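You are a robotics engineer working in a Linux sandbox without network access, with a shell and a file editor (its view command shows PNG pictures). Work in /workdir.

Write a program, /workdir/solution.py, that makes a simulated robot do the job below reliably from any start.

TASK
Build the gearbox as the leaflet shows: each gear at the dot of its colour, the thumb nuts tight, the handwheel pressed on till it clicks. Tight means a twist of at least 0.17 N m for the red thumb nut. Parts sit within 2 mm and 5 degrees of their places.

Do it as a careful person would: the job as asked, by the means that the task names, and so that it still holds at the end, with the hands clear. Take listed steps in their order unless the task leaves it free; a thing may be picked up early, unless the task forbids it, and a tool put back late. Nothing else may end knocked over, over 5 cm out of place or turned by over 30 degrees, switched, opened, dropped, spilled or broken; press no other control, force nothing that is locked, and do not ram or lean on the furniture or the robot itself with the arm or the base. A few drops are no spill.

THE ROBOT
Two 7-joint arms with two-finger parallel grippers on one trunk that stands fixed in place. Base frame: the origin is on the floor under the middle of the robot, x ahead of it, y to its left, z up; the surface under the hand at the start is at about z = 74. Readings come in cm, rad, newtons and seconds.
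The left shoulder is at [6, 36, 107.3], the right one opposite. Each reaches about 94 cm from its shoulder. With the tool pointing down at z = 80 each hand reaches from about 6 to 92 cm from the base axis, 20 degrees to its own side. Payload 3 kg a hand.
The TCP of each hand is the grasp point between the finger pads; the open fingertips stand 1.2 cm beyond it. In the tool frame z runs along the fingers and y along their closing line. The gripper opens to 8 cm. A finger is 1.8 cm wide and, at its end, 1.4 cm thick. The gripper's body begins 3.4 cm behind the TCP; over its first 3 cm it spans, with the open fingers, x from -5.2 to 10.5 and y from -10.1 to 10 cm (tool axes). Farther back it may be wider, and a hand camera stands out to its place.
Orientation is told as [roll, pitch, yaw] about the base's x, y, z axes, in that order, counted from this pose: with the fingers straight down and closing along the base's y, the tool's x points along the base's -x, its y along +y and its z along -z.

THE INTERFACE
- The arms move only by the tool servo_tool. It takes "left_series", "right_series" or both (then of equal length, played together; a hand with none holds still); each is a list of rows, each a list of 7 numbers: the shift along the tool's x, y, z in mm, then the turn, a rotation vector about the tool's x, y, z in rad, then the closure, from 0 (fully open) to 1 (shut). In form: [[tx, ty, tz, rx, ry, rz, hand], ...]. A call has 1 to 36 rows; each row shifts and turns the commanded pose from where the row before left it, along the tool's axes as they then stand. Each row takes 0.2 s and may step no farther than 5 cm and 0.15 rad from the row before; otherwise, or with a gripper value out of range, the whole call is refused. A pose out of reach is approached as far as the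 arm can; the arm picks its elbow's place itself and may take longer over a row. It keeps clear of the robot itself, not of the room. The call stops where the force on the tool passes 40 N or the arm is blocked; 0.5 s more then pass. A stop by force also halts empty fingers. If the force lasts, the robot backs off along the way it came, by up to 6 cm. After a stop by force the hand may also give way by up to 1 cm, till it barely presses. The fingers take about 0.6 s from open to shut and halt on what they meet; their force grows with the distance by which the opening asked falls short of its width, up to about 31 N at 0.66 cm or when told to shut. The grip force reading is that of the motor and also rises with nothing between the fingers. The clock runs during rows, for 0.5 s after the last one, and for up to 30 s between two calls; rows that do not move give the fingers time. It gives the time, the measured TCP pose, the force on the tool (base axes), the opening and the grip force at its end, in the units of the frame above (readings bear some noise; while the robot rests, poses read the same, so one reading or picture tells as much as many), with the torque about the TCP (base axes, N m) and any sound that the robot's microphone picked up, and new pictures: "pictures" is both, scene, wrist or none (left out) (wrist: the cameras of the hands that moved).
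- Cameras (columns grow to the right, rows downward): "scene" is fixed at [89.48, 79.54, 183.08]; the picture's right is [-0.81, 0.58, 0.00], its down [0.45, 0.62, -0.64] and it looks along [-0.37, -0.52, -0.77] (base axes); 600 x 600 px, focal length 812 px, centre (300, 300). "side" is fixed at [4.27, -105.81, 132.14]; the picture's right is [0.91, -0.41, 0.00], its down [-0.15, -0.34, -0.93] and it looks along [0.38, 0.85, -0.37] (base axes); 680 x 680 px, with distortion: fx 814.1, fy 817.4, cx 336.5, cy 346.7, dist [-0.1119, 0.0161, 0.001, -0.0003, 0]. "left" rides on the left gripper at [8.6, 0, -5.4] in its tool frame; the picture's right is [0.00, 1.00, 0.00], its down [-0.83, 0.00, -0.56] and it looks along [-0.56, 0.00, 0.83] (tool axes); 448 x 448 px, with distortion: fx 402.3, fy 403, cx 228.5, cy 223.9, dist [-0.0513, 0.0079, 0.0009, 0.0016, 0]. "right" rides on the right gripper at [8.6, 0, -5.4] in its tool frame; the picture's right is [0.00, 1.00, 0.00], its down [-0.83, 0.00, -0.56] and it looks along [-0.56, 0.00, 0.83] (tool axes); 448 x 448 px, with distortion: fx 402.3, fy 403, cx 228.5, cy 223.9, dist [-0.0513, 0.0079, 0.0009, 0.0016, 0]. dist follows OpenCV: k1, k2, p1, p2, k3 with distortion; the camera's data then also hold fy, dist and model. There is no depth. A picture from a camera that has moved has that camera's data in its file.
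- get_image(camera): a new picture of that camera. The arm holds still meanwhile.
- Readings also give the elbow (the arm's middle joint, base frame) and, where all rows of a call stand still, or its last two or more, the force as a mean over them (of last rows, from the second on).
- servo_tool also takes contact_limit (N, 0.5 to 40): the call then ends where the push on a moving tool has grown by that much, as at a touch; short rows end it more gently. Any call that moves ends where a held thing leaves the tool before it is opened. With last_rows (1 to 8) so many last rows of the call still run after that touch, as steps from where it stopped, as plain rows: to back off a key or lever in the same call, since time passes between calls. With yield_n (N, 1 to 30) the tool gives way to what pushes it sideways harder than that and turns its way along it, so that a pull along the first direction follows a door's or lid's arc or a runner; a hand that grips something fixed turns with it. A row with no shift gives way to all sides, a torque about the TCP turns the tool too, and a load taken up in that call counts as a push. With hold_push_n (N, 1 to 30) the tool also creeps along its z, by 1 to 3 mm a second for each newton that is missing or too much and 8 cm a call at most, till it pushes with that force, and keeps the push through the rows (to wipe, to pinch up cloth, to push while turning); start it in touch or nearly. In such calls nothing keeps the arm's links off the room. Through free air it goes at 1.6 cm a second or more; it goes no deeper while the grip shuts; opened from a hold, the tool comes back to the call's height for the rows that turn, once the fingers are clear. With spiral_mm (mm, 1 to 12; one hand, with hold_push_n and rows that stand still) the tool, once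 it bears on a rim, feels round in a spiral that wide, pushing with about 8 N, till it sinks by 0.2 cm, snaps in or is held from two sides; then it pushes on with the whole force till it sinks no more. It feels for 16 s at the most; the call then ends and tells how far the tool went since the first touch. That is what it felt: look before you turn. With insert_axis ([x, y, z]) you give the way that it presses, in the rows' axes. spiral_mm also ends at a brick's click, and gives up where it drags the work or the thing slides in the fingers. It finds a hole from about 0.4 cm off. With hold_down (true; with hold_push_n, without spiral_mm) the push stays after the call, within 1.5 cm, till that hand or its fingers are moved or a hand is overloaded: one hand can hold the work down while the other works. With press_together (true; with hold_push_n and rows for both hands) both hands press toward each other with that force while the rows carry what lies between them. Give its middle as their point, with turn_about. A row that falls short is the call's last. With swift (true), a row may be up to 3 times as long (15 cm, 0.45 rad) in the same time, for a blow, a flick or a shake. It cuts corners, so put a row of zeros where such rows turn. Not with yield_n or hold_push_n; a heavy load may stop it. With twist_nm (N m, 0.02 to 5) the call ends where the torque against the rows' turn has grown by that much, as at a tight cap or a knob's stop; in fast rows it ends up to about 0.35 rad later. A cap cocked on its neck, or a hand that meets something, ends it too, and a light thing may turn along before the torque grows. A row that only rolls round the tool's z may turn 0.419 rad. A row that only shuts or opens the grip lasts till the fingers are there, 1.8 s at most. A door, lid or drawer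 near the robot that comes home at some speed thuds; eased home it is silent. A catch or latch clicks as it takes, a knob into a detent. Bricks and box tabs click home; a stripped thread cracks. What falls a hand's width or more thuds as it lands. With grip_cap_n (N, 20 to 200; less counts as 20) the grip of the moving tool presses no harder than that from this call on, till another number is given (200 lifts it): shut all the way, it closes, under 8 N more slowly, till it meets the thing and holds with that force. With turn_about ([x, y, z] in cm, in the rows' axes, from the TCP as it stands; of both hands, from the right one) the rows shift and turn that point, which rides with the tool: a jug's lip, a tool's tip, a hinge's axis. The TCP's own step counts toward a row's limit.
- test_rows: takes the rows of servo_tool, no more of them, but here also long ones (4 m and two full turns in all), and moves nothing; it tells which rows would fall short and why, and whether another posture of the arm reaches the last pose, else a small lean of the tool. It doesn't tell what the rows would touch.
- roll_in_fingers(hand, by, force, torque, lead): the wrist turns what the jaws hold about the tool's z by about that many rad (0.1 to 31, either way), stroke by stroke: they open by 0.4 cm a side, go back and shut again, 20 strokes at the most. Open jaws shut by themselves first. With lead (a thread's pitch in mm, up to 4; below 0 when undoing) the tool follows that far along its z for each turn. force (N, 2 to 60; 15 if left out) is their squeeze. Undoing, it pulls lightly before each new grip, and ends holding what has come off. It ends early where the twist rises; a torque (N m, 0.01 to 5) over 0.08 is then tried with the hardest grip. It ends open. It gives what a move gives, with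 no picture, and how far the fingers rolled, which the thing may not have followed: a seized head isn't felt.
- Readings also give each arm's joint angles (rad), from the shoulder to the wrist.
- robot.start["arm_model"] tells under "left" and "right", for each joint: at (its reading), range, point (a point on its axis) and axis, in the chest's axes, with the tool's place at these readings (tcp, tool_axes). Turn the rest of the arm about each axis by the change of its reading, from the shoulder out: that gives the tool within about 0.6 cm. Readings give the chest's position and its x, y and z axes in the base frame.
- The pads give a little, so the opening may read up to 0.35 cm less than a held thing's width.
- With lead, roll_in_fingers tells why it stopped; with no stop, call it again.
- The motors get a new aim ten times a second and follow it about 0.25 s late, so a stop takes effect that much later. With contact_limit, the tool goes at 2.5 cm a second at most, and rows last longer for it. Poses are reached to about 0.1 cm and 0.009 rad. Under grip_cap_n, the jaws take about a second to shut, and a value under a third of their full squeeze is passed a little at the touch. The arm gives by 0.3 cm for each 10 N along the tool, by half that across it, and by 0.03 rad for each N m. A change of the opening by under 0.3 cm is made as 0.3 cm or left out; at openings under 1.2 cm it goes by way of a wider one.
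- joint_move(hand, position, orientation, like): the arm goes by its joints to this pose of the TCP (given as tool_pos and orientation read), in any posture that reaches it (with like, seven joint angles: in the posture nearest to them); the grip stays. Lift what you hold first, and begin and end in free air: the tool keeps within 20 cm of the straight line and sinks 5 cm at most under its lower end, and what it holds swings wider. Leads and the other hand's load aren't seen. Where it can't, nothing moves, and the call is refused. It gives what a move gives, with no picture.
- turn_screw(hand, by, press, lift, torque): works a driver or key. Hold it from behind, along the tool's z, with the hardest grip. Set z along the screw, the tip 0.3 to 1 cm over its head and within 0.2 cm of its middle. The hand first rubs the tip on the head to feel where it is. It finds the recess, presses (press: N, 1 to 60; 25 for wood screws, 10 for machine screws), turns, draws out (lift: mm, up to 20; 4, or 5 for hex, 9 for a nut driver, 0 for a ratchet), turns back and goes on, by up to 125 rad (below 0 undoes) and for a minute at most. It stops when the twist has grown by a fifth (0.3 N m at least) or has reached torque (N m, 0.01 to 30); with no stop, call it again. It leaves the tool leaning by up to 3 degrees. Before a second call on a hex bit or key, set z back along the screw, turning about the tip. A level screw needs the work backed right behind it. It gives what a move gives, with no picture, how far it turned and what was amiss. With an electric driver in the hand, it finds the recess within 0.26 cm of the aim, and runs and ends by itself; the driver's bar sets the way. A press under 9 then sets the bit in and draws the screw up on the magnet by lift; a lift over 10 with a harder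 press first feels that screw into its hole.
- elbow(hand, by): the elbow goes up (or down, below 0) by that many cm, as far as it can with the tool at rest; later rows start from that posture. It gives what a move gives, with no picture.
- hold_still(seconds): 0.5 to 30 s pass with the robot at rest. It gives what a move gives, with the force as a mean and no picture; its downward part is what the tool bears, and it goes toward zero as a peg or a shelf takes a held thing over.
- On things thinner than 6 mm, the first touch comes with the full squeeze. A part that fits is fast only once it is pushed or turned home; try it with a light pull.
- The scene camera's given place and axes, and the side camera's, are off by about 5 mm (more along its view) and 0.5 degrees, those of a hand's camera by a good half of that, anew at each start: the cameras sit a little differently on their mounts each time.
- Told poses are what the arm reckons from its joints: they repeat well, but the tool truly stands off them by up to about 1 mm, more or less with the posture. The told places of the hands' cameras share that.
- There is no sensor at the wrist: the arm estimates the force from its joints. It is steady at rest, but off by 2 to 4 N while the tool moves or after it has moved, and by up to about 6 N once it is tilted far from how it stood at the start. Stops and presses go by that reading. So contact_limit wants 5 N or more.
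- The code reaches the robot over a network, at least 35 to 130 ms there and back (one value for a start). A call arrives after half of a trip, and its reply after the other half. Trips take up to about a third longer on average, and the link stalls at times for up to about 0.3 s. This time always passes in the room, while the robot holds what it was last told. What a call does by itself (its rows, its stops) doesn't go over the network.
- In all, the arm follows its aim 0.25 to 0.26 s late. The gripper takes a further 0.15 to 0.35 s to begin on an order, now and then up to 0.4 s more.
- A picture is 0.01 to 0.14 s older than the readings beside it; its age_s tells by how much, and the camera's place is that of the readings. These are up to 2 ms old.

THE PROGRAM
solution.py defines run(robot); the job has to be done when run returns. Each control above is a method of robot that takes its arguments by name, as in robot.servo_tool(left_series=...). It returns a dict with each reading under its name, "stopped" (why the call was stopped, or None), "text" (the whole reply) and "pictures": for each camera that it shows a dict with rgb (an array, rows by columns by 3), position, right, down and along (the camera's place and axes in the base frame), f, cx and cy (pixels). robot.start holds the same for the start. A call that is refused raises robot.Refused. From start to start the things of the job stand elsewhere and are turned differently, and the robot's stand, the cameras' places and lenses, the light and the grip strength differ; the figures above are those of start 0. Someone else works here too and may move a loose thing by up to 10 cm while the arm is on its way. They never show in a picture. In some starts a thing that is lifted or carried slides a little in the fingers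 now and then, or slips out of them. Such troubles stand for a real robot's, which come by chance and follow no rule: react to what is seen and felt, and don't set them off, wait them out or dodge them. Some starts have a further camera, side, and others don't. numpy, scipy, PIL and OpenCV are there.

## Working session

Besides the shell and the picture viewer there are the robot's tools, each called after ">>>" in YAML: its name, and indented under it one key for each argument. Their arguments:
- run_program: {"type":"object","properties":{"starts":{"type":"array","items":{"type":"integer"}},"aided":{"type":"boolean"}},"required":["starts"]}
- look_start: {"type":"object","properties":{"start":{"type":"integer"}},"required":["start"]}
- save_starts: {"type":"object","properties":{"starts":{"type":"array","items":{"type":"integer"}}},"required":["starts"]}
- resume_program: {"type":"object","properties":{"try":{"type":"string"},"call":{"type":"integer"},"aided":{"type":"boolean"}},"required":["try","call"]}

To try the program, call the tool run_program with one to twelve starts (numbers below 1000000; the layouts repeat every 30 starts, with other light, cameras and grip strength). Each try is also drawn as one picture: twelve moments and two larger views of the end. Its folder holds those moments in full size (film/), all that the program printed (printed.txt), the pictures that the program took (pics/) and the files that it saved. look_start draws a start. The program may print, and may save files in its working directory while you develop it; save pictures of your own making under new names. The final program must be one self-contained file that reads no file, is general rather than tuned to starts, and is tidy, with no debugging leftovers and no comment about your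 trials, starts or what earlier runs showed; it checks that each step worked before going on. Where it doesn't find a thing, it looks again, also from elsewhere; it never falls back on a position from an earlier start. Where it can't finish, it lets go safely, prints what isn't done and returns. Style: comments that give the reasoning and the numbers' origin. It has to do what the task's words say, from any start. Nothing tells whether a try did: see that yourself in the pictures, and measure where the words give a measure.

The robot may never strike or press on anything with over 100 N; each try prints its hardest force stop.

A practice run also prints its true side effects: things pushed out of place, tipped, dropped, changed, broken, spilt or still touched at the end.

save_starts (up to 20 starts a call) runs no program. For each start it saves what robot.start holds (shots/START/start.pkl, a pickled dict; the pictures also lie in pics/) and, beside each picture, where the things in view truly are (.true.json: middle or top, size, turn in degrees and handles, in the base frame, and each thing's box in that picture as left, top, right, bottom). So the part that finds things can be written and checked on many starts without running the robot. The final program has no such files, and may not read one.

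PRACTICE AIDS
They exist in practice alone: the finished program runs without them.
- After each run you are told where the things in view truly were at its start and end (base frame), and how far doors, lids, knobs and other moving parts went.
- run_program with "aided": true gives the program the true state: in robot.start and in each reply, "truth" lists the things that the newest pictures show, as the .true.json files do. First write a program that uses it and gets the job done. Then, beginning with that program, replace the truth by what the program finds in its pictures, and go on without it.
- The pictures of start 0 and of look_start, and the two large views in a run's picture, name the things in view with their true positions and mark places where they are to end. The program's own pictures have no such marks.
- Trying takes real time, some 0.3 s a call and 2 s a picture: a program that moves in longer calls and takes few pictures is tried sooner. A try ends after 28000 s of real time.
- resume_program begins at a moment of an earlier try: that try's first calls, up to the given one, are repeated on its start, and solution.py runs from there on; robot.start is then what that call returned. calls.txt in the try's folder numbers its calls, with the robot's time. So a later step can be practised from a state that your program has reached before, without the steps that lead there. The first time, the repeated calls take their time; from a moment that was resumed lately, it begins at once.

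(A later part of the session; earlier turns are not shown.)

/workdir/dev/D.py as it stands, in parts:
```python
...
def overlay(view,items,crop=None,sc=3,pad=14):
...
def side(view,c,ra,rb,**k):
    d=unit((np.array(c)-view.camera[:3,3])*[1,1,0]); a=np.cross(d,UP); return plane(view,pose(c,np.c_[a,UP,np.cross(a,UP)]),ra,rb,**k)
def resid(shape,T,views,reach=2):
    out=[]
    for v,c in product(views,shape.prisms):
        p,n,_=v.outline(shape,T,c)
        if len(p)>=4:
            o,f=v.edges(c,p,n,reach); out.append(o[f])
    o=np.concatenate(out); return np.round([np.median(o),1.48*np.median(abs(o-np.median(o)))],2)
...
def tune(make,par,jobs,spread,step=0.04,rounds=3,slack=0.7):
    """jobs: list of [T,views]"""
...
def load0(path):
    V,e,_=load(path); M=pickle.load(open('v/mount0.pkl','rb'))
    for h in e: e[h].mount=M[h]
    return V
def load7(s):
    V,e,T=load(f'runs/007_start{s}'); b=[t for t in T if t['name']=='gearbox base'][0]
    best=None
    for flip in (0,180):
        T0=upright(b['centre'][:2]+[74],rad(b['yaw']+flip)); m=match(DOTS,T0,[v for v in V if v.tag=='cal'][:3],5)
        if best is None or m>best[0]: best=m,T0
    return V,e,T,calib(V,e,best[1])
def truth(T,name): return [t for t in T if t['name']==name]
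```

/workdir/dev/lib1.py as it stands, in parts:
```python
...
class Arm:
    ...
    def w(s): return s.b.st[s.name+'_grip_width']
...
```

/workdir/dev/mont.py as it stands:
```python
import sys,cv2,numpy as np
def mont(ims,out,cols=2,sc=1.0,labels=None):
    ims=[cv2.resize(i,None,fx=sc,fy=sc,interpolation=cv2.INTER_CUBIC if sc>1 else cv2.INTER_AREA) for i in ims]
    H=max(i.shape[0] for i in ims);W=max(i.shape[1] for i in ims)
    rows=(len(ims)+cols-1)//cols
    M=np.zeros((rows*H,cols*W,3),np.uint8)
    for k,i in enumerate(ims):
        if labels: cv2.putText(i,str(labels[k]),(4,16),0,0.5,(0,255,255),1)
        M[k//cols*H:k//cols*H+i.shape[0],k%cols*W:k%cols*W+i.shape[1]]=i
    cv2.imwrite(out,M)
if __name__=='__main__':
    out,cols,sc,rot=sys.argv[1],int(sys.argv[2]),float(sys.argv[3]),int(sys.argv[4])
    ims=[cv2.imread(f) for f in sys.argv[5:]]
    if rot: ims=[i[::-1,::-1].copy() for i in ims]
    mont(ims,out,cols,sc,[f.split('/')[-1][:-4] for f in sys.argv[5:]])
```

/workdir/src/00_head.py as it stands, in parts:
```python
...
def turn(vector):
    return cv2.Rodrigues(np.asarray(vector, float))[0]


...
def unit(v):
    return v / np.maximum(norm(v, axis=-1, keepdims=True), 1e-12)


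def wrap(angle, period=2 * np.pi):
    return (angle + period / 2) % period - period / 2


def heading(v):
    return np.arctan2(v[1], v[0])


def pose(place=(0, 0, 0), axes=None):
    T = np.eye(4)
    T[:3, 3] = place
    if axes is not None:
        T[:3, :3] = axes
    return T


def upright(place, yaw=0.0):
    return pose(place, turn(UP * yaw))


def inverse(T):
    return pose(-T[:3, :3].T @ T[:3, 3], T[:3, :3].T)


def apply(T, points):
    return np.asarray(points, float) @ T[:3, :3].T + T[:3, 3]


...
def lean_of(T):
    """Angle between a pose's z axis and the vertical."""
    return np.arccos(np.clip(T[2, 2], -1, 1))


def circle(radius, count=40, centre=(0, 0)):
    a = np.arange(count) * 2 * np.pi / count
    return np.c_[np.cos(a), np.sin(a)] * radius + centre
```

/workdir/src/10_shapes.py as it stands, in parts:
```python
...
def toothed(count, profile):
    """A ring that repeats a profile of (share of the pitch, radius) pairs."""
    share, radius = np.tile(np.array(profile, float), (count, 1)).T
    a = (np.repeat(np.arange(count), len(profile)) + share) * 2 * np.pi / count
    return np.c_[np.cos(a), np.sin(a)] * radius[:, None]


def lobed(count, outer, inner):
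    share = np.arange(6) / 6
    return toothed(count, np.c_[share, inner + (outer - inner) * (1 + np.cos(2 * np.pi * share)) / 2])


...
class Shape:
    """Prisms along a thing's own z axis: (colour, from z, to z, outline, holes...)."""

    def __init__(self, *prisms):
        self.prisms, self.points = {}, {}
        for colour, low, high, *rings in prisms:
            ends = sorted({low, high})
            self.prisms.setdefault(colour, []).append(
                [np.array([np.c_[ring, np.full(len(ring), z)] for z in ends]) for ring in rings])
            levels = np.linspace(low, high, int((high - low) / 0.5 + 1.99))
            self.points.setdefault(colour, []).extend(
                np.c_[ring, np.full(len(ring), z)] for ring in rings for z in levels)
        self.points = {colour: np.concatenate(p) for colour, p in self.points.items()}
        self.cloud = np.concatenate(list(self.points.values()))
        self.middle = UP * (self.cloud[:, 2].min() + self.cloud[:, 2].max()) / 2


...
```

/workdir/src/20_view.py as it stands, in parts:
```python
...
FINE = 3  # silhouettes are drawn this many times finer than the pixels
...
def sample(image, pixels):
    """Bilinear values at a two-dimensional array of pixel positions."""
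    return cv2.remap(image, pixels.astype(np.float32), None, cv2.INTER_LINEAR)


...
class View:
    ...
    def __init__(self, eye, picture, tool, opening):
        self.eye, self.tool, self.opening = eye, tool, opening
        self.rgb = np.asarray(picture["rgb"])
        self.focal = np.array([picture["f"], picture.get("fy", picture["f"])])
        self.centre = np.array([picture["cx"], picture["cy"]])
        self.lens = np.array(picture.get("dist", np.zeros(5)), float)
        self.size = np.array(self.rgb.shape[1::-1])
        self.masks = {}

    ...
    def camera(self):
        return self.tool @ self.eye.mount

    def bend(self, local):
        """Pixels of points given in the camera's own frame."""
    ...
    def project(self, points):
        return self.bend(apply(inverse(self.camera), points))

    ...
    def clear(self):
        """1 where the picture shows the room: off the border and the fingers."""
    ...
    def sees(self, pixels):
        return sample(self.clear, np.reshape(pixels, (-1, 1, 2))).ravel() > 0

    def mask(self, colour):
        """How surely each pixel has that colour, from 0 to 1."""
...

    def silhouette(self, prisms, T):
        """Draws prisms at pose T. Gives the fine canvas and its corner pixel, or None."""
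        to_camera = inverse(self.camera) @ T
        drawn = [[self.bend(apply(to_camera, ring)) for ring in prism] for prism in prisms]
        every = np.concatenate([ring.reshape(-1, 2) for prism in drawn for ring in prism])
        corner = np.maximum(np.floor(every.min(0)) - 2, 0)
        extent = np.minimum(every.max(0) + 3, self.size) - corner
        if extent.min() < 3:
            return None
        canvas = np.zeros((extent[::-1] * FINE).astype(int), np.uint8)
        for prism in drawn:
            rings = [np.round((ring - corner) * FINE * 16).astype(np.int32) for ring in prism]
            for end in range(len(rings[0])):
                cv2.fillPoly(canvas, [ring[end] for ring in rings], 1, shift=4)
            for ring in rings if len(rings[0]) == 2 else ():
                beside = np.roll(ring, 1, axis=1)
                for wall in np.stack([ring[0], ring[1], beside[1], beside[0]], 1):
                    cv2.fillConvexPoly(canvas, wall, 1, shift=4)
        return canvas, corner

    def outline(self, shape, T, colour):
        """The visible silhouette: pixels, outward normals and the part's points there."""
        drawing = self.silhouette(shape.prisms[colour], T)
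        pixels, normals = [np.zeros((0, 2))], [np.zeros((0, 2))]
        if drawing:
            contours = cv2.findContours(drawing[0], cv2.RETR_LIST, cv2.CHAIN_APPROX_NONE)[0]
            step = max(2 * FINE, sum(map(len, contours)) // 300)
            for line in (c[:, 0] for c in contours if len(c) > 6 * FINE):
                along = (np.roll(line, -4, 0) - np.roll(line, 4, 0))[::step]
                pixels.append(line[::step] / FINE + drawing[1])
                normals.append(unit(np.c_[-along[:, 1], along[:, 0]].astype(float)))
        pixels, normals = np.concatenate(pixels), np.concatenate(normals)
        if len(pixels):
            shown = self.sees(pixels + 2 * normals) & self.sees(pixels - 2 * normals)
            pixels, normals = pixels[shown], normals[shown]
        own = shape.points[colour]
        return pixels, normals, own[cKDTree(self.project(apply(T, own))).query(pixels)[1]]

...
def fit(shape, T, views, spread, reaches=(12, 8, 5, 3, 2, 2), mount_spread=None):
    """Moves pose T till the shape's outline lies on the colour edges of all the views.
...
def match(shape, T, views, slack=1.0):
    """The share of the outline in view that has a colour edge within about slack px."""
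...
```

```bash
cd /workdir; cat > dev/t.py <<'E'
exec(open('dev/D.py').read())
data={s:load7(s) for s in (2,6,11,16,17,20)}
def teeth(n,r,d,tip,root): return toothed(n,[(0.5-root,r-d),(0.5-tip,r),(0.5+tip,r),(0.5+root,r-d)])
def gear(c,top,levels,j=0.37,col=0.57,z1=0.6,z2=3.3):
    return Shape((c,0,top,circle(j,20)),(c,z1,z2,circle(col,20)),*[(c,a,b,t) for a,b,t in levels])
SP=[.5,.5,.02,.003,.003,.2]
def blue(n=26,r=2.8,d=0.43,tip=0.08,root=0.3,a=0.9,b=1.9,top=4.7,**k): return gear('blue',top,[(a,b,teeth(n,r,d,tip,root))],**k)
def pin(n=12,r=1.4,d=0.43,tip=0.08,root=0.3,a=2.1,b=3.1,top=5.8,**k): return gear('orange',top,[(a,b,teeth(n,r,d,tip,root))],**k)
def yel(n=26,r=2.8,d=0.43,tip=0.08,root=0.3,a=2.1,b=3.1,top=4.7,**k): return gear('yellow',top,[(a,b,teeth(n,r,d,tip,root)),(0.9,a,teeth(12,1.4,d,tip,root))],**k)
ims=[]
for name,mk,N,p0 in (('blue output gear',blue,26,dict(r=2.8,a=.9,b=1.9,top=4.7)),('orange pinion',pin,12,dict(r=1.4,a=2.1,b=3.1,top=5.8)),('yellow double gear',yel,26,dict(r=2.8,a=2.1,b=3.1,top=4.7))):
    jobs=[]
    for s,(V,e,T,B) in data.items():
        t=truth(T,name)[0]; W=[v for v in V if v.tag==name]
        if len(W)<2: continue
        sh=mk(); P=fit(sh,upright(t['centre'][:2]+[t['foot_top_z'][0]],rad(t['yaw'])),W,[.5,.5,.5,.05,.05,.2],reaches=(5,3,2,2)); m=match(sh,P,W)
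        print(name,s,round(m,2),apply(P,sh.middle)-t['centre'],np.degrees(lean_of(P)).round(1),np.degrees(wrap(heading(P[:,0])-rad(t['yaw']))).round(1),resid(sh,P,W))
        jobs.append([upright(np.r_[apply(P,sh.middle)[:2],t['foot_top_z'][0]+B['left'][2,3]-74],heading(P[:,0])),W])
    par=tune(mk,dict(p0,d=0.43,tip=0.08,root=0.3,j=0.37,col=0.57),jobs[:4],SP,rounds=2)
    ims+=[overlay(j[1][0],[(mk(**par),j[0])],sc=400) for j in jobs[:2]]
mont(ims[0::2]+ims[1::2],'v/a.png',3)
E
time python dev/t.py
```

```text
blue output gear 2 0.74 [ 0.04  -0.052 -0.009] 0.7 -0.5 [-0.5   0.68]
blue output gear 6 0.73 [0.08  0.036 0.037] 1.0 -0.7 [-0.47  0.7 ]
blue output gear 11 0.75 [-0.04   0.074  0.014] 1.1 -0.1 [-0.5   0.62]
blue output gear 16 0.78 [0.035 0.023 0.1  ] 0.3 -0.2 [-0.38  0.65]
blue output gear 17 0.7 [0.04  0.072 0.082] 1.1 -0.0 [-0.52  0.77]
blue output gear 20 0.7 [-0.066 -0.033 -0.135] 1.3 -0.1 [-0.45  0.67]
0.819 {'r': 2.76, 'a': 0.98, 'b': 1.94, 'top': 4.62, 'd': 0.39, 'tip': 0.08, 'root': 0.3, 'j': 0.37, 'col': 0.57}
0.828 {'r': 2.76, 'a': 1.0, 'b': 1.94, 'top': 4.62, 'd': 0.39, 'tip': 0.08, 'root': 0.3, 'j': 0.37, 'col': 0.57}
orange pinion 6 0.78 [ 0.053 -0.007  0.032] 0.7 15.0 [-0.57  0.51]
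orange pinion 11 0.85 [ 0.059  0.043 -0.019] 0.9 -14.6 [-0.14  0.45]
orange pinion 16 0.8 [ 0.055 -0.01   0.061] 0.8 14.6 [-0.61  0.43]
orange pinion 20 0.85 [-0.019 -0.032 -0.153] 0.6 -14.7 [-0.27  0.49]
0.83 {'r': 1.36, 'a': 2.14, 'b': 3.14, 'top': 5.72, 'd': 0.39, 'tip': 0.08, 'root': 0.3, 'j': 0.37, 'col': 0.57}
0.871 {'r': 1.36, 'a': 2.14, 'b': 3.1, 'top': 5.7, 'd': 0.39, 'tip': 0.08, 'root': 0.3, 'j': 0.35, 'col': 0.57}
yellow double gear 2 0.87 [ 0.066 -0.043 -0.028] 0.4 -0.5 [-0.12  0.36]
yellow double gear 6 0.84 [ 0.027  0.074 -0.046] 0.7 -0.3 [-0.11  0.55]
yellow double gear 11 0.87 [ 0.006 -0.    -0.015] 1.1 -0.6 [-0.13  0.38]
yellow double gear 16 0.85 [0.023 0.05  0.023] 1.3 0.1 [-0.15  0.51]
yellow double gear 17 0.85 [ 0.085  0.044 -0.008] 1.2 -0.1 [-0.11  0.32]
yellow double gear 20 0.77 [-0.014 -0.04  -0.119] 0.5 -0.0 [0.09 0.71]
0.836 {'r': 2.76, 'a': 2.1, 'b': 3.1, 'top': 4.7, 'd': 0.39, 'tip': 0.12, 'root': 0.3, 'j': 0.37, 'col': 0.57}
0.852 {'r': 2.76, 'a': 2.16, 'b': 3.1, 'top': 4.7, 'd': 0.37, 'tip': 0.12, 'root': 0.32, 'j': 0.37, 'col': 0.57}
real	0m14.123s
user	0m13.438s
sys	0m0.927s
```

View /workdir/v/a.png

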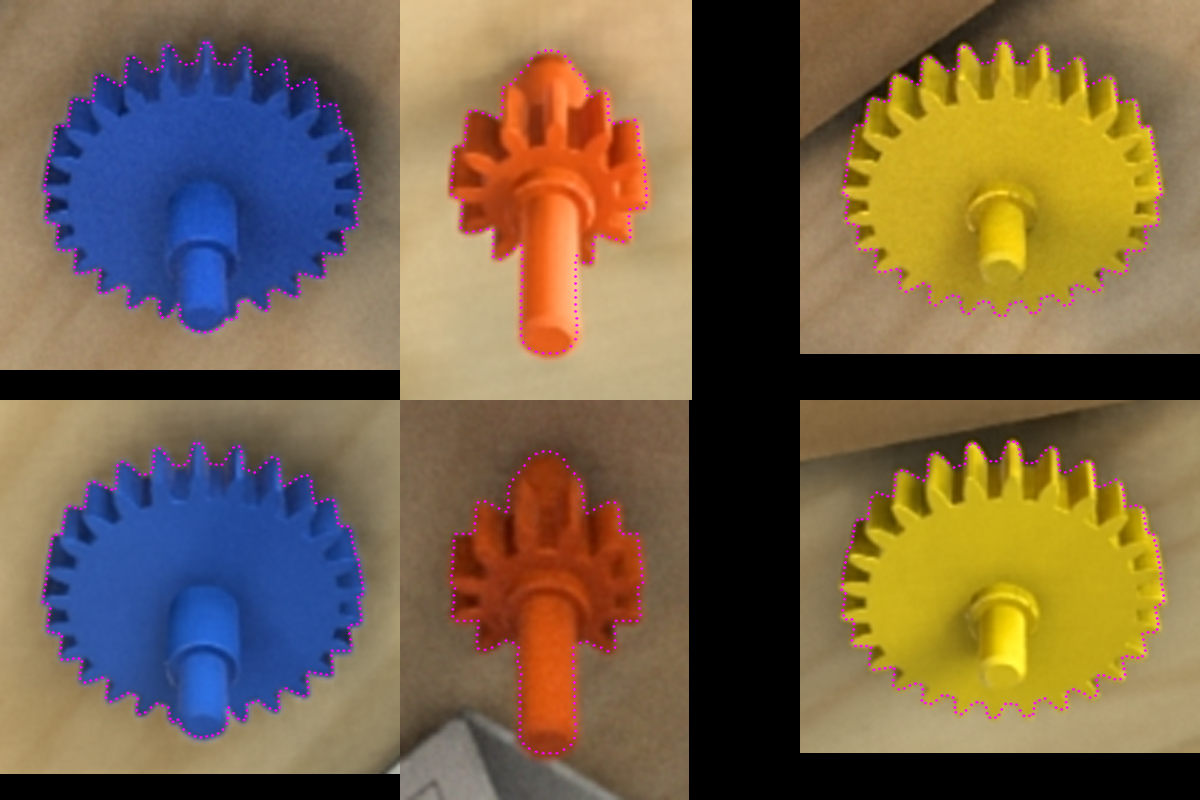

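```bash
cd /workdir; cat > dev/t.py <<'E'
exec(open('dev/D.py').read())
V=load0('runs/006_start0'); V5=load0('runs/005_start0')
def wheel(r=2.2,ri=2.0,h=1.4,px=1.4,pr=0.42,top=3.4,ph=0.0):
    return Shape(('green',0,h,lobed(10,r,ri)@turn(UP*ph)[:2,:2].T),('green',h,top,circle(pr,20,(px,0))))
W=[v for v in V5 if v.tag=='wheel']
v=W[0]; m=v.mask('green')>0.5; yy,xx=np.nonzero(m); c=v.hit([xx.mean(),yy.mean()],75.2); print(c)
r=[]
for k in range(20):
    P=fit(wheel(),upright([c[0],c[1],74],k*np.pi/10),W,[.5,.5,.02,.003,.003,.3]); r.append((match(wheel(),P,W),P))
m,P=max(r,key=lambda x:x[0]); print(m,P[:3,3],np.degrees(heading(P[:,0])))
j=[[P,W]]; par=tune(wheel,dict(r=2.2,ri=2.0,h=1.4,px=1.4,pr=0.42,top=3.4,ph=0.0),j,[.5,.5,.005,.003,.003,.3],step=0.08,rounds=4); P=j[0][0]
ims=[overlay(w,[(wheel(**par),P)],sc=300) for w in W]
ims+=[side(W[2],P[:3,3],(-2.5,2.5),(-1,4),s=60)]
N=[v for v in V5 if v.tag=='nut']
for v in N:
    c=np.array([66.9,-8.8,74]); print(np.degrees(np.arcsin(unit(v.camera[:3,3]-c)[2])))
    ims.append(side(v,c,(-1.9,1.9),(-1.3,2.5),s=79,grid=0))
for s in (2,6,20):
    V,e,T,B=load7(s); t=truth(T,'red thumb nut')[0]; print(t)
    for v in [v for v in V if v.tag=='red thumb nut']:
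        ims.append(side(v,t['centre'],(-1.9,1.9),(-1.9,1.9),s=79,grid=0))
mont(ims,'v/a.png',4)
E
time python dev/t.py
```

```text
[50.293 -0.704 75.2  ]
0.27799021473231883 [50.425 -0.798 74.015] -173.19891032060445
0.326 {'r': 2.2, 'ri': 2.0, 'h': 1.08, 'px': 1.32, 'pr': 0.42, 'top': 3.4, 'ph': 0.0}
0.415 {'r': 2.16, 'ri': 1.96, 'h': 1.12, 'px': 1.28, 'pr': 0.22, 'top': 3.4, 'ph': 0.0}
0.512 {'r': 2.12, 'ri': 1.92, 'h': 1.18, 'px': 1.28, 'pr': 0.22, 'top': 3.4, 'ph': 0.0}
0.542 {'r': 2.1, 'ri': 1.92, 'h': 1.19, 'px': 1.3, 'pr': 0.22, 'top': 3.39, 'ph': 0.0}
27.622159078565677
17.009602942738223
13.14143952421217
20.370267481782214
{'name': 'red thumb nut', 'centre': [38.4, -18.6, 74.7], 'size': [2.4, 2.4, 1.5], 'yaw': 177.0, 'tilt': 180, 'foot_top_z': [74.0, 75.5]}
{'name': 'red thumb nut', 'centre': [51.4, -9.1, 75.1], 'size': [2.4, 2.4, 1.5], 'yaw': -93.0, 'tilt': 90, 'foot_top_z': [73.5, 76.7]}
{'name': 'red thumb nut', 'centre': [52.4, -6.4, 75.1], 'size': [2.4, 2.4, 1.5], 'yaw': -143.0, 'tilt': 161, 'foot_top_z': [73.8, 76.4]}
real	0m7.311s
user	0m6.892s
sys	0m0.609s
```

View /workdir/v/a.png

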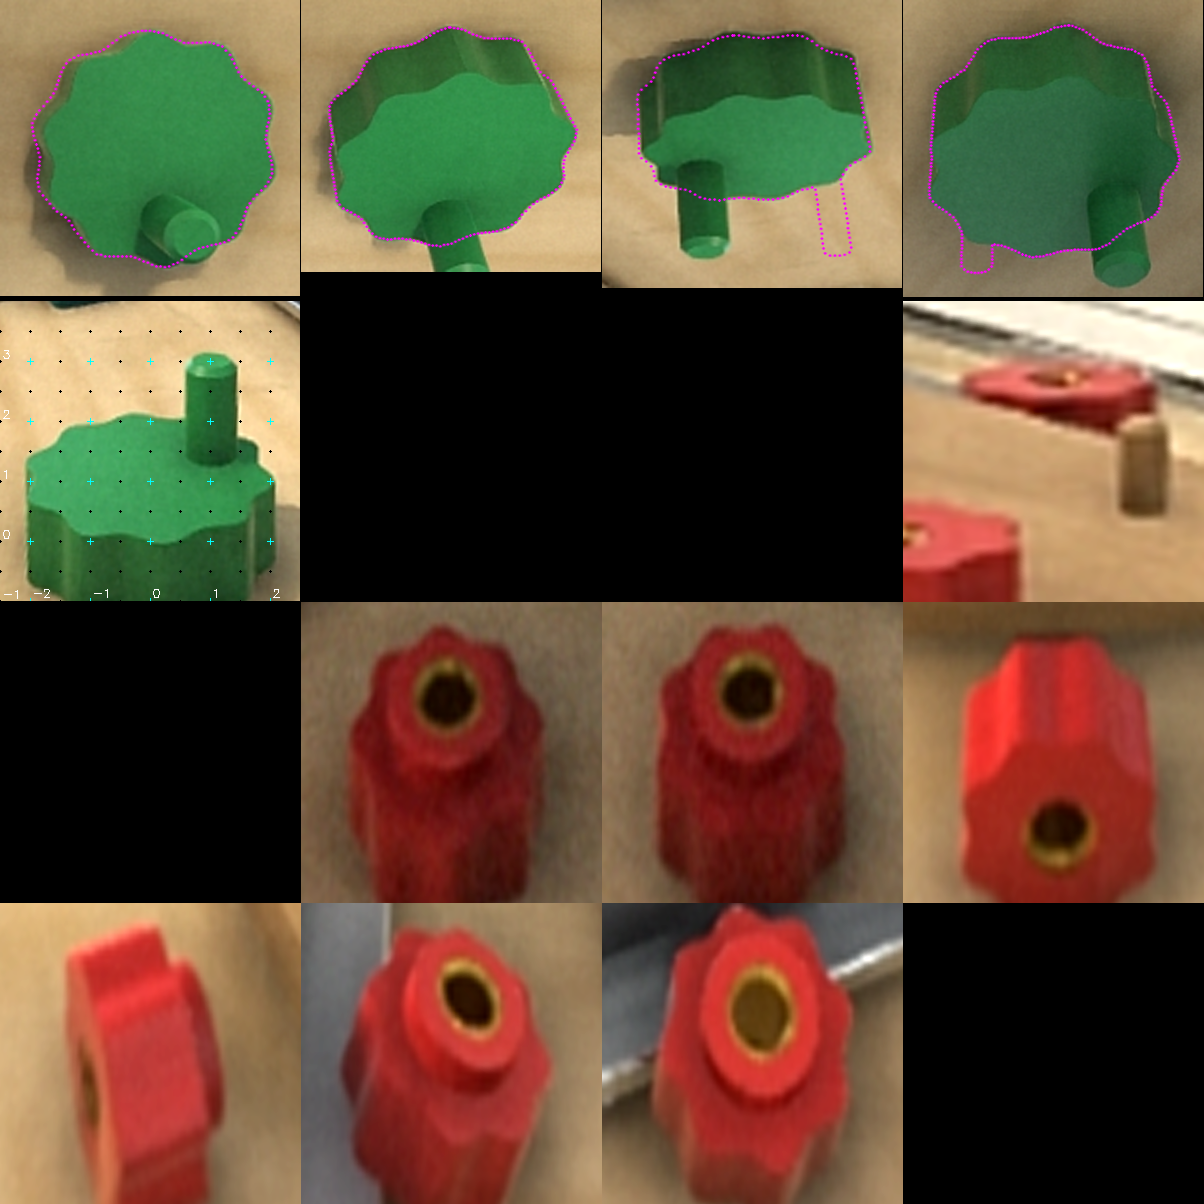

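```bash
cd /workdir; python - <<'E'
import re
p='src/10_shapes.py'; s=open(p).read()
s=s.replace('''    """Prisms along a thing's own z axis: (colour, from z, to z, outline, holes...)."""

    def __init__(self, *prisms):
        self.prisms, self.points = {}, {}
''','''    """Prisms along a thing's own z axis: (colour, from z, to z, outline, holes...).

    An insert is a ring of another colour that shows on whichever end faces the camera.
    """

    def __init__(self, *prisms, insert=None):
        self.prisms, self.points, self.insert = {}, {}, insert
''')
s=s.replace('''        self.middle = UP * (self.cloud[:, 2].min() + self.cloud[:, 2].max()) / 2
''','''        self.ends = self.cloud[:, 2].min(), self.cloud[:, 2].max()
        self.middle = UP * np.mean(self.ends)
''')
open(p,'w').write(s)
p='src/20_view.py'; s=open(p).read()
s=s.replace('''    def silhouette(self, prisms, T):
        """Draws prisms at pose T. Gives the fine canvas and its corner pixel, or None."""
        to_camera = inverse(self.camera) @ T
        drawn = [[self.bend(apply(to_camera, ring)) for ring in prism] for prism in prisms]
''','''    def silhouette(self, shape, T, colour):
        """Draws a shape at pose T. Gives the fine canvas and its corner pixel, or None."""
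        to_camera = inverse(self.camera) @ T
        drawn = [[self.bend(apply(to_camera, ring)) for ring in prism]
                 for prism in shape.prisms[colour]]
''')
s=s.replace('''        return canvas, corner
''','''        beyond = inverse(to_camera)[2, 3] - shape.middle[2]
        if shape.insert is not None and abs(beyond) > np.ptp(shape.ends):
            ring = np.c_[shape.insert, np.full(len(shape.insert), shape.ends[int(beyond > 0)])]
            ring = (self.bend(apply(to_camera, ring)) - corner) * FINE * 16
            cv2.fillPoly(canvas, [np.round(ring).astype(np.int32)], 0, shift=4)
        return canvas, corner
''')
s=s.replace("self.silhouette(shape.prisms[colour], T)","self.silhouette(shape, T, colour)")
open(p,'w').write(s)
E
cat > dev/t.py <<'E'
exec(open('dev/D.py').read())
V=load0('runs/006_start0'); V5=load0('runs/005_start0')
def wheel(r=2.1,ri=1.92,h=1.2,px=1.4,pr=0.42,top=3.0,ph=0.0):
    return Shape(('green',0,h,lobed(10,r,ri)@turn(UP*ph)[:2,:2].T),('green',h,top,circle(pr,20,(px,0))))
W=[v for v in V5 if v.tag=='wheel']; c=[50.4,-0.8]
r=[]
for k in range(40):
    P=fit(wheel(),upright([c[0],c[1],74],k*np.pi/20),W,[.5,.5,.02,.003,.003,.1]); r.append((match(wheel(),P,W),P))
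m,P=max(r,key=lambda x:x[0]); print(m,P[:3,3],np.degrees(heading(P[:,0])))
j=[[P,W]]; par=tune(wheel,dict(r=2.1,ri=1.92,h=1.2,px=1.4,pr=0.42,top=3.0,ph=0.0),j,[.5,.5,.005,.003,.003,.3],step=0.08,rounds=4); P=j[0][0]
ims=[overlay(w,[(wheel(**par),P)],sc=300) for w in W]
def nut(r=1.2,ri=1.05,c=0.75,h=0.4,ins=0.4,top=1.5): return Shape(('red',0,h,circle(c,24)),('red',h,top,lobed(8,r,ri)),insert=circle(ins,16))
jobs=[]; data={}
for s in (2,6,20,3,11,16,17,22):
    V,e,T,B=data[s]=load7(s); t=truth(T,'red thumb nut')[0]; W=[v for v in V if v.tag=='red thumb nut']
    r=[]; sh=nut()
    for az in range(0,360,45 if 5<t['tilt']<175 else 360):
      for ph in range(3):
        R=turn(UP*rad(az))@turn(EY*rad(t['tilt']))@turn(UP*ph*np.pi/12)
        P=fit(sh,pose(t['centre'],R)@pose(-sh.middle),W,[.3,.3,.3,.2,.2,.2],reaches=(8,5,3,2,2)); r.append((match(sh,P,W),P))
    m,P=max(r,key=lambda x:x[0]); print(s,round(m,2),apply(P,sh.middle)-t['centre'],np.degrees(lean_of(P)).round(1),t['tilt']); jobs.append([P,W])
par=tune(nut,dict(r=1.2,ri=1.05,c=0.75,h=0.4,ins=0.4,top=1.5),jobs,[.3,.3,.3,.2,.2,.2],rounds=3)
ims+=[overlay(j[1][0],[(nut(**par),j[0])],sc=300,pad=8) for j in jobs]
mont(ims,'v/a.png',4)
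ims=[]
for s,(V,e,T,B) in data.items():
    for v in [v for v in V if v.tag=='white spacer'][::3][:3]:
        c=min((v.project(t['centre']) for t in truth(T,'white spacer')),key=lambda p:norm(p-224)).astype(int)
        sl=np.s_[c[1]-50:c[1]+50,c[0]-35:c[0]+35]
        ims.append(np.hstack([v.rgb[sl][:,:,::-1],np.repeat((v.mask('grey')[sl]*255).astype(np.uint8)[...,None],3,2)]))
mont(ims,'v/b.png',6,1.5)
E
time python dev/t.py
```

```text
0.6134323659020271 [50.31  -0.734 74.041] -172.81858389723746
0.581 {'r': 2.1, 'ri': 1.92, 'h': 1.2, 'px': 1.32, 'pr': 0.02, 'top': 2.76, 'ph': -0.08}
0.581 {'r': 2.1, 'ri': 1.92, 'h': 1.2, 'px': 1.32, 'pr': 0.02, 'top': 2.76, 'ph': -0.08}
0.613 {'r': 2.1, 'ri': 1.9, 'h': 1.24, 'px': 1.32, 'pr': 0.02, 'top': 2.76, 'ph': -0.1}
0.627 {'r': 2.09, 'ri': 1.89, 'h': 1.24, 'px': 1.31, 'pr': 0.02, 'top': 2.76, 'ph': -0.1}
2 0.74 [0.008 0.075 0.007] 171.7 180
6 0.69 [-0.054 -0.049 -0.022] 92.9 90
20 0.62 [-0.007  0.033  0.086] 157.2 161
3 0.85 [0.062 0.035 0.053] 5.4 0
11 0.83 [0.053 0.032 0.024] 43.8 43
16 0.86 [-0.082  0.025  0.009] 4.4 0
17 0.7 [0.115 0.062 0.024] 82.6 90
22 0.89 [0.063 0.024 0.045] 3.4 0
0.636 {'r': 1.2, 'ri': 1.05, 'c': 0.75, 'h': 0.4, 'ins': 0.4, 'top': 1.5}
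0.601 {'r': 1.2, 'ri': 1.05, 'c': 0.75, 'h': 0.4, 'ins': 0.4, 'top': 1.5}
0.573 {'r': 1.2, 'ri': 1.05, 'c': 0.75, 'h': 0.4, 'ins': 0.4, 'top': 1.5}
real	0m18.973s
user	0m17.910s
sys	0m1.126s
```

View /workdir/v/a.png

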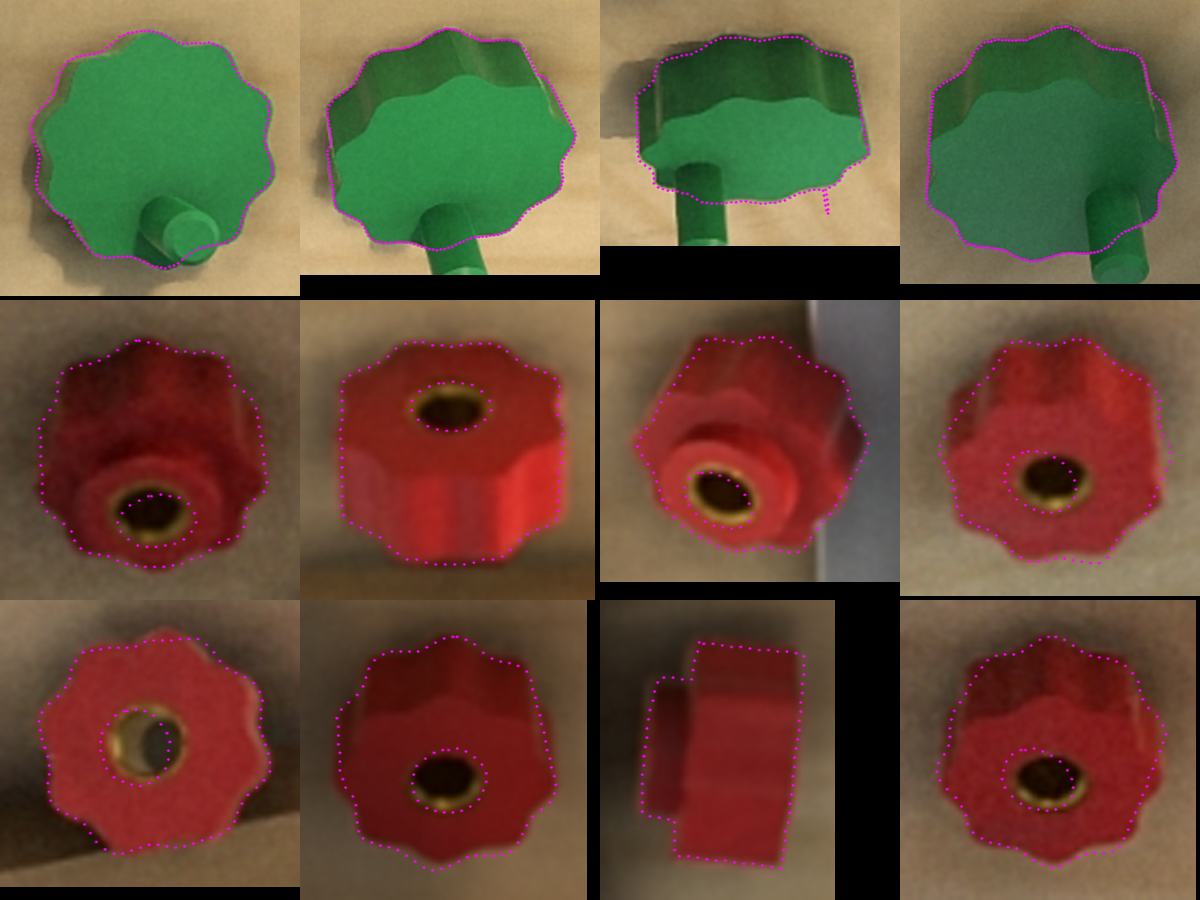

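View /workdir/v/b.png

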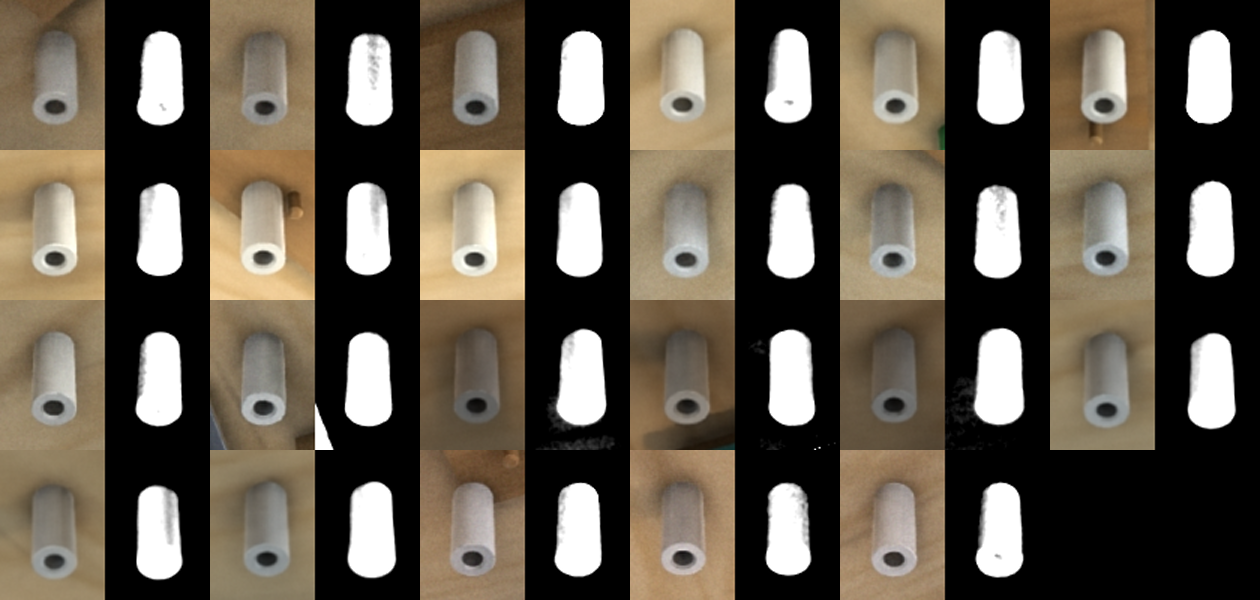

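```bash
cd /workdir; python - <<'E'
p='src/10_shapes.py'; s=open(p).read()
s=s.replace('''        self.middle = UP * np.mean(self.ends)
''','''        self.middle = UP * np.mean(self.ends)

    def facing_insert(self, viewpoint):
        """The insert's ring as seen from a point in the thing's own frame (may be empty)."""
        beyond = viewpoint[2] - self.middle[2]
        if self.insert is None or abs(beyond) < np.ptp(self.ends):
            return np.zeros((0, 3))
        return np.c_[self.insert, np.full(len(self.insert), self.ends[int(beyond > 0)])]
''')
s=s.replace("levels = np.linspace(low, high, int((high - low) / 0.5 + 1.99))","levels = np.linspace(low, high, int((high - low) / 0.4 + 1.99))")
open(p,'w').write(s)
p='src/20_view.py'; s=open(p).read()
a=s.index("        beyond = inverse(to_camera)"); b=s.index("        return canvas, corner")
s=s[:a]+'''        insert = shape.facing_insert(inverse(to_camera)[:3, 3])
        if len(insert):
            ring = (self.bend(apply(to_camera, insert)) - corner) * FINE * 16
            cv2.fillPoly(canvas, [np.round(ring).astype(np.int32)], 0, shift=4)
'''+s[b:]
s=s.replace("        own = shape.points[colour]\n","        own = np.r_[shape.points[colour], shape.facing_insert((inverse(T) @ self.camera)[:3, 3])]\n")
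open(p,'w').write(s)
E
sed -i 's/ph=0.0/ph=0.314/g' dev/t.py; sed -i '/^ims=\[\]$/,$d' dev/t.py; time python dev/t.py
```

```text
0.6412590688457749 [50.31  -0.736 74.04 ] 169.15715027196438
0.552 {'r': 2.1, 'ri': 1.92, 'h': 1.2, 'px': 1.4, 'pr': 0.42, 'top': 3.0, 'ph': 0.314}
0.553 {'r': 2.1, 'ri': 1.92, 'h': 1.2, 'px': 1.44, 'pr': 0.42, 'top': 2.96, 'ph': 0.314}
0.59 {'r': 2.1, 'ri': 1.9, 'h': 1.24, 'px': 1.42, 'pr': 0.42, 'top': 2.96, 'ph': 0.314}
0.618 {'r': 2.09, 'ri': 1.88, 'h': 1.27, 'px': 1.44, 'pr': 0.42, 'top': 2.96, 'ph': 0.314}
2 0.86 [-0.002  0.065  0.011] 179.2 180
6 0.69 [-0.052 -0.052 -0.021] 92.6 90
20 0.66 [0.009 0.041 0.064] 159.7 161
3 0.88 [0.046 0.017 0.062] 0.6 0
11 0.84 [0.046 0.022 0.029] 43.1 43
16 0.91 [-0.087  0.038  0.002] 0.9 0
17 0.68 [0.116 0.057 0.021] 83.2 90
22 0.92 [0.053 0.017 0.049] 1.1 0
0.737 {'r': 1.2, 'ri': 1.05, 'c': 0.67, 'h': 0.4, 'ins': 0.44, 'top': 1.5}
0.756 {'r': 1.22, 'ri': 1.05, 'c': 0.69, 'h': 0.42, 'ins': 0.42, 'top': 1.5}
0.761 {'r': 1.22, 'ri': 1.06, 'c': 0.68, 'h': 0.42, 'ins': 0.42, 'top': 1.5}
real	0m18.556s
user	0m17.606s
sys	0m1.123s
```

View /workdir/v/a.png

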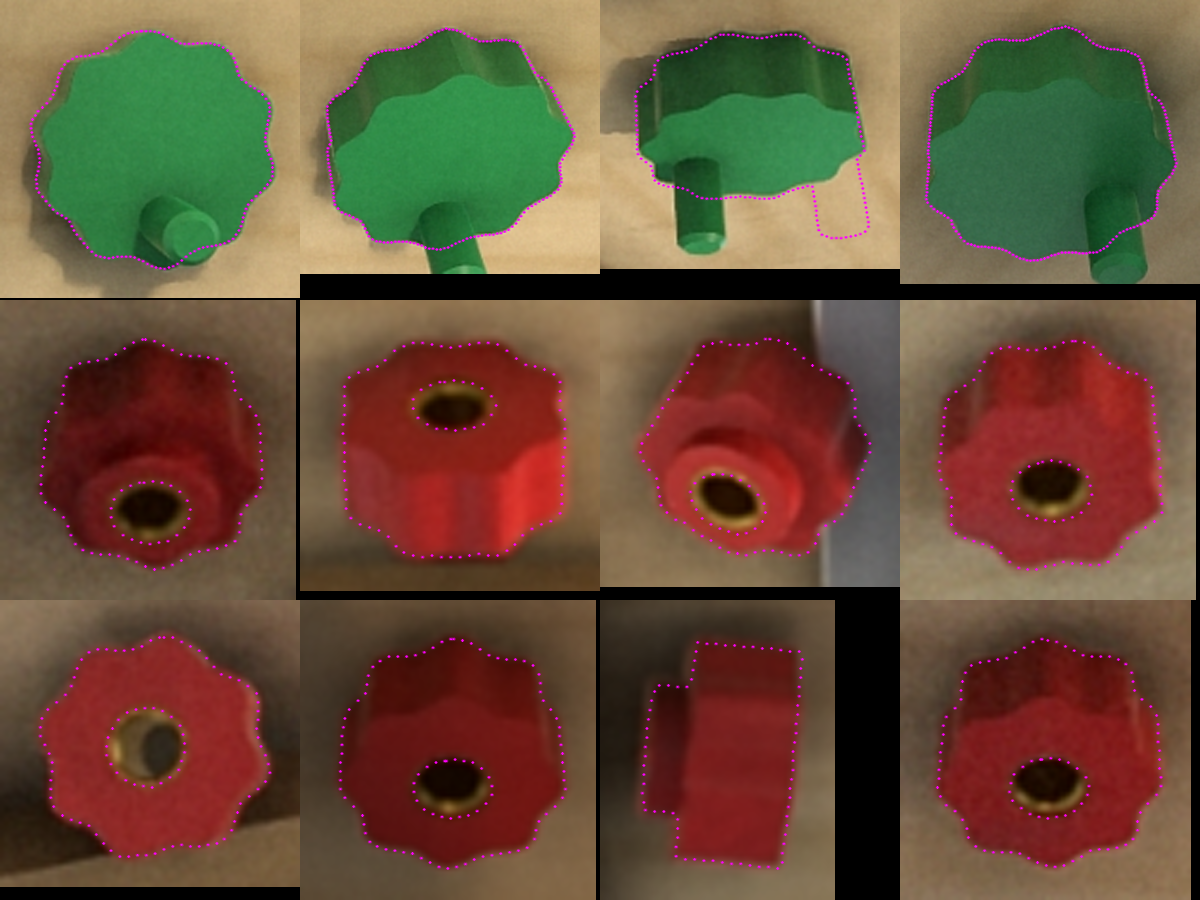

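```bash
cd /workdir; cat >> src/20_view.py <<'E'


def overlap(shape, T, views):
    """Common area of the silhouette and the coloured patches it lies on, over their union."""
    common = either = 0
    for view, colour in product(views, shape.prisms):
        drawing = view.silhouette(shape, T, colour)
        if drawing:
            coarse, (u, v) = drawing[0][::FINE, ::FINE], drawing[1].astype(int)
            drawn = np.zeros(view.clear.shape, bool)
            drawn[v:v + coarse.shape[0], u:u + coarse.shape[1]] = coarse
            drawn &= view.clear > 0
            labels, areas = view.patches(colour)[:2]
            under = np.bincount(labels[drawn], minlength=len(areas))[1:]
            common += under.sum()
            # A patch that runs on into something else costs half the silhouette at most.
            either += drawn.sum() + min((areas[1:] - under)[under > 0].sum(), drawn.sum() / 2)
    return common / max(either, 1)
E
python - <<'E'
p='src/20_view.py'; s=open(p).read()
s=s.replace('''    def silhouette(self''','''    def patches(self, colour):
        """The connected patches of a colour: label picture, areas and centres (0 is none)."""
        if colour not in self.labelled:
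            solid = (self.mask(colour) > 0.5) * self.clear
            _, labels, stats, centres = cv2.connectedComponentsWithStats(solid)
            self.labelled[colour] = labels.astype(np.uint16), stats[:, 4], centres
        return self.labelled[colour]

    def silhouette(self''')
s=s.replace("self.masks = {}","self.masks, self.labelled = {}, {}")
open(p,'w').write(s)
E
cat > dev/t.py <<'E'
exec(open('dev/D.py').read())
V5=load0('runs/005_start0')
def wheel(r=2.1,ri=1.9,h=1.25,px=1.3,pr=0.42,top=3.0,ph=0.314):
    return Shape(('green',0,h,lobed(10,r,ri)@turn(UP*ph)[:2,:2].T),('green',h,top,circle(pr,20,(px,0))))
W=[v for v in V5 if v.tag=='wheel']; c=[50.31,-0.73]
r=[]
for k in range(40):
    P=fit(wheel(),upright([c[0],c[1],74],k*np.pi/20),W,[.5,.5,.02,.003,.003,.1]); r.append((overlap(wheel(),P,W),P))
m,P=max(r,key=lambda x:x[0]); print(m,P[:3,3],np.degrees(heading(P[:,0])),np.round([x[0] for x in r],2))
j=[[P,W]]; par=tune(wheel,dict(r=2.1,ri=1.9,h=1.25,px=1.3,pr=0.42,top=3.0,ph=0.314),j,[.5,.5,.005,.003,.003,.3],step=0.08,rounds=4); P=j[0][0]
ims=[overlay(w,[(wheel(**par),P)],sc=300) for w in W]
V=load0('runs/006_start0')
def ring(ro=0.95,ri=0.62,z=0.7): return Shape(('red',z,z,circle(ro,32),circle(ri,24)))
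jobs=[]
for c in ([40.4,35.5],[40.8,30.1],[41.2,24.7],[35,35.1],[35.4,29.7],[35.8,24.3]):
    W=[v for v in V if v.tag in('plate','bboard','rest') and v.sees(v.project(c+[76.8]))[0]]
    if len(W)<2: continue
    P=fit(ring(),upright(c+[76.1]),W,[.5,.5,.5,0,0,0],reaches=(5,3,2,2)); print(len(W),P[:3,3]-(c+[76.1]),match(ring(),P,W)); jobs.append([P,W])
par=tune(ring,dict(ro=0.95,ri=0.62),jobs,[.5,.5,.5,0,0,0])
ims+=[overlay(j[1][k],[(ring(**par),j[0])],sc=300,pad=8) for j in jobs[:4] for k in (0,-1)]
mont(ims,'v/a.png',4)
E
time python dev/t.py
```

```text
0.9246938729824719 [50.307 -0.738 74.012] 25.058579097274748 [0.92 0.89 0.92 0.92 0.92 0.88 0.88 0.88 0.88 0.88 0.88 0.88 0.88 0.89 0.89 0.89 0.89 0.91 0.91 0.91 0.91 0.9  0.9  0.9  0.9  0.89 0.89 0.89 0.89 0.89 0.89 0.89 0.89
 0.88 0.88 0.88 0.88 0.92 0.92 0.92]
0.537 {'r': 2.1, 'ri': 1.9, 'h': 1.25, 'px': 1.38, 'pr': 0.34, 'top': 3.08, 'ph': 0.314}
0.554 {'r': 2.1, 'ri': 1.86, 'h': 1.29, 'px': 1.34, 'pr': 0.34, 'top': 3.04, 'ph': 0.314}
0.574 {'r': 2.08, 'ri': 1.88, 'h': 1.29, 'px': 1.34, 'pr': 0.34, 'top': 3.04, 'ph': 0.334}
0.582 {'r': 2.08, 'ri': 1.87, 'h': 1.29, 'px': 1.32, 'pr': 0.34, 'top': 3.04, 'ph': 0.334}
3 [ 0.181  0.127 -0.688] 0.46499960206172186
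4 [-0.069  0.009 -0.182] 0.36680397398161835
7 [-0.095  0.047 -0.057] 0.5596947502535589
3 [ 0.065  0.128 -0.725] 0.5079934588623805
4 [-0.082  0.015 -0.089] 0.4091985217143884
6 [-0.072  0.037 -0.07 ] 0.5621420193671357
0.459 {'ro': 0.91, 'ri': 0.62}
0.476 {'ro': 0.91, 'ri': 0.6}
0.478 {'ro': 0.91, 'ri': 0.6}
real	0m6.438s
user	0m6.165s
sys	0m0.569s
```

View /workdir/v/a.png

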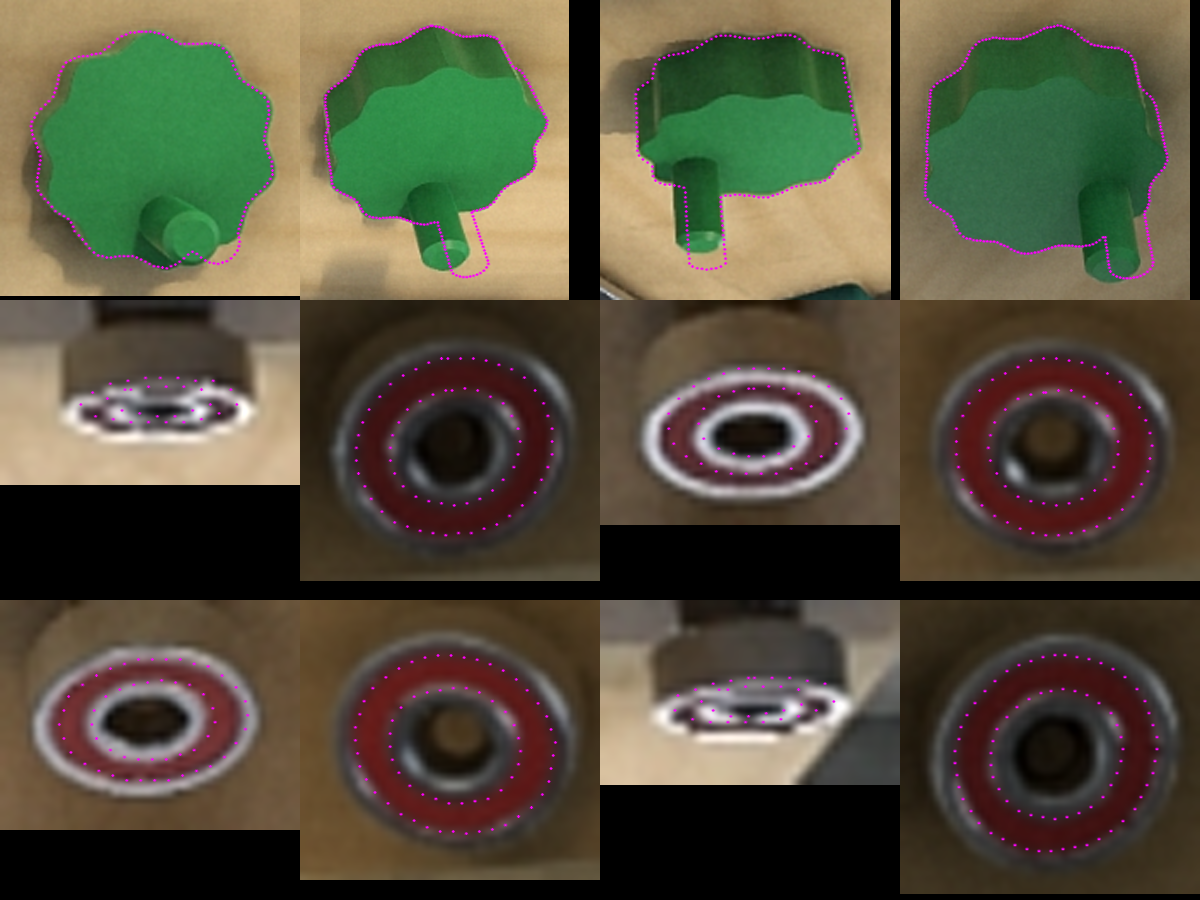

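```bash
cd /workdir; sed -i 's/ph=0.314/ph=0.0/g; /^V=load0/,$d' dev/t.py; python dev/t.py | tail -2; cat > dev/t.py <<'E'
exec(open('dev/D.py').read())
ims=[]
for s in (2,6,12,16,22,27):
    V,e,T,B=load7(s); W=[v for v in V if v.tag=='survey']
    X,Y=np.meshgrid(np.arange(100,15,-0.25),np.arange(75,-70,-0.25),indexing='ij'); P=np.stack([X,Y,0*X+75.4],-1)
    acc=np.zeros(X.shape+(3,)); n=np.zeros(X.shape); rk=np.zeros(X.shape); gr=rk.copy()
    for v in W:
        uv=v.project(P); ok=sample(v.clear,uv)>0; w=ok/norm(P-v.camera[:3,3],axis=-1)**4
        acc+=sample(v.rgb,uv)*w[...,None]; n+=w; rk+=sample(v.mask('rack'),uv)*w; gr+=sample(v.mask('grey'),uv)*w
    n+=1e-20
    ims+=[(acc/n[...,None])[:,:,::-1].astype(np.uint8),(np.stack([gr/n,rk/n,rk/n],-1)*255).astype(np.uint8)]
mont(ims[:8],'v/a.png',2)
E
python dev/t.py
```

```text
0.69 {'r': 2.08, 'ri': 1.9, 'h': 1.25, 'px': 1.22, 'pr': 0.44, 'top': 2.78, 'ph': 0.02}
0.716 {'r': 2.09, 'ri': 1.88, 'h': 1.25, 'px': 1.2, 'pr': 0.44, 'top': 2.78, 'ph': 0.0}
```

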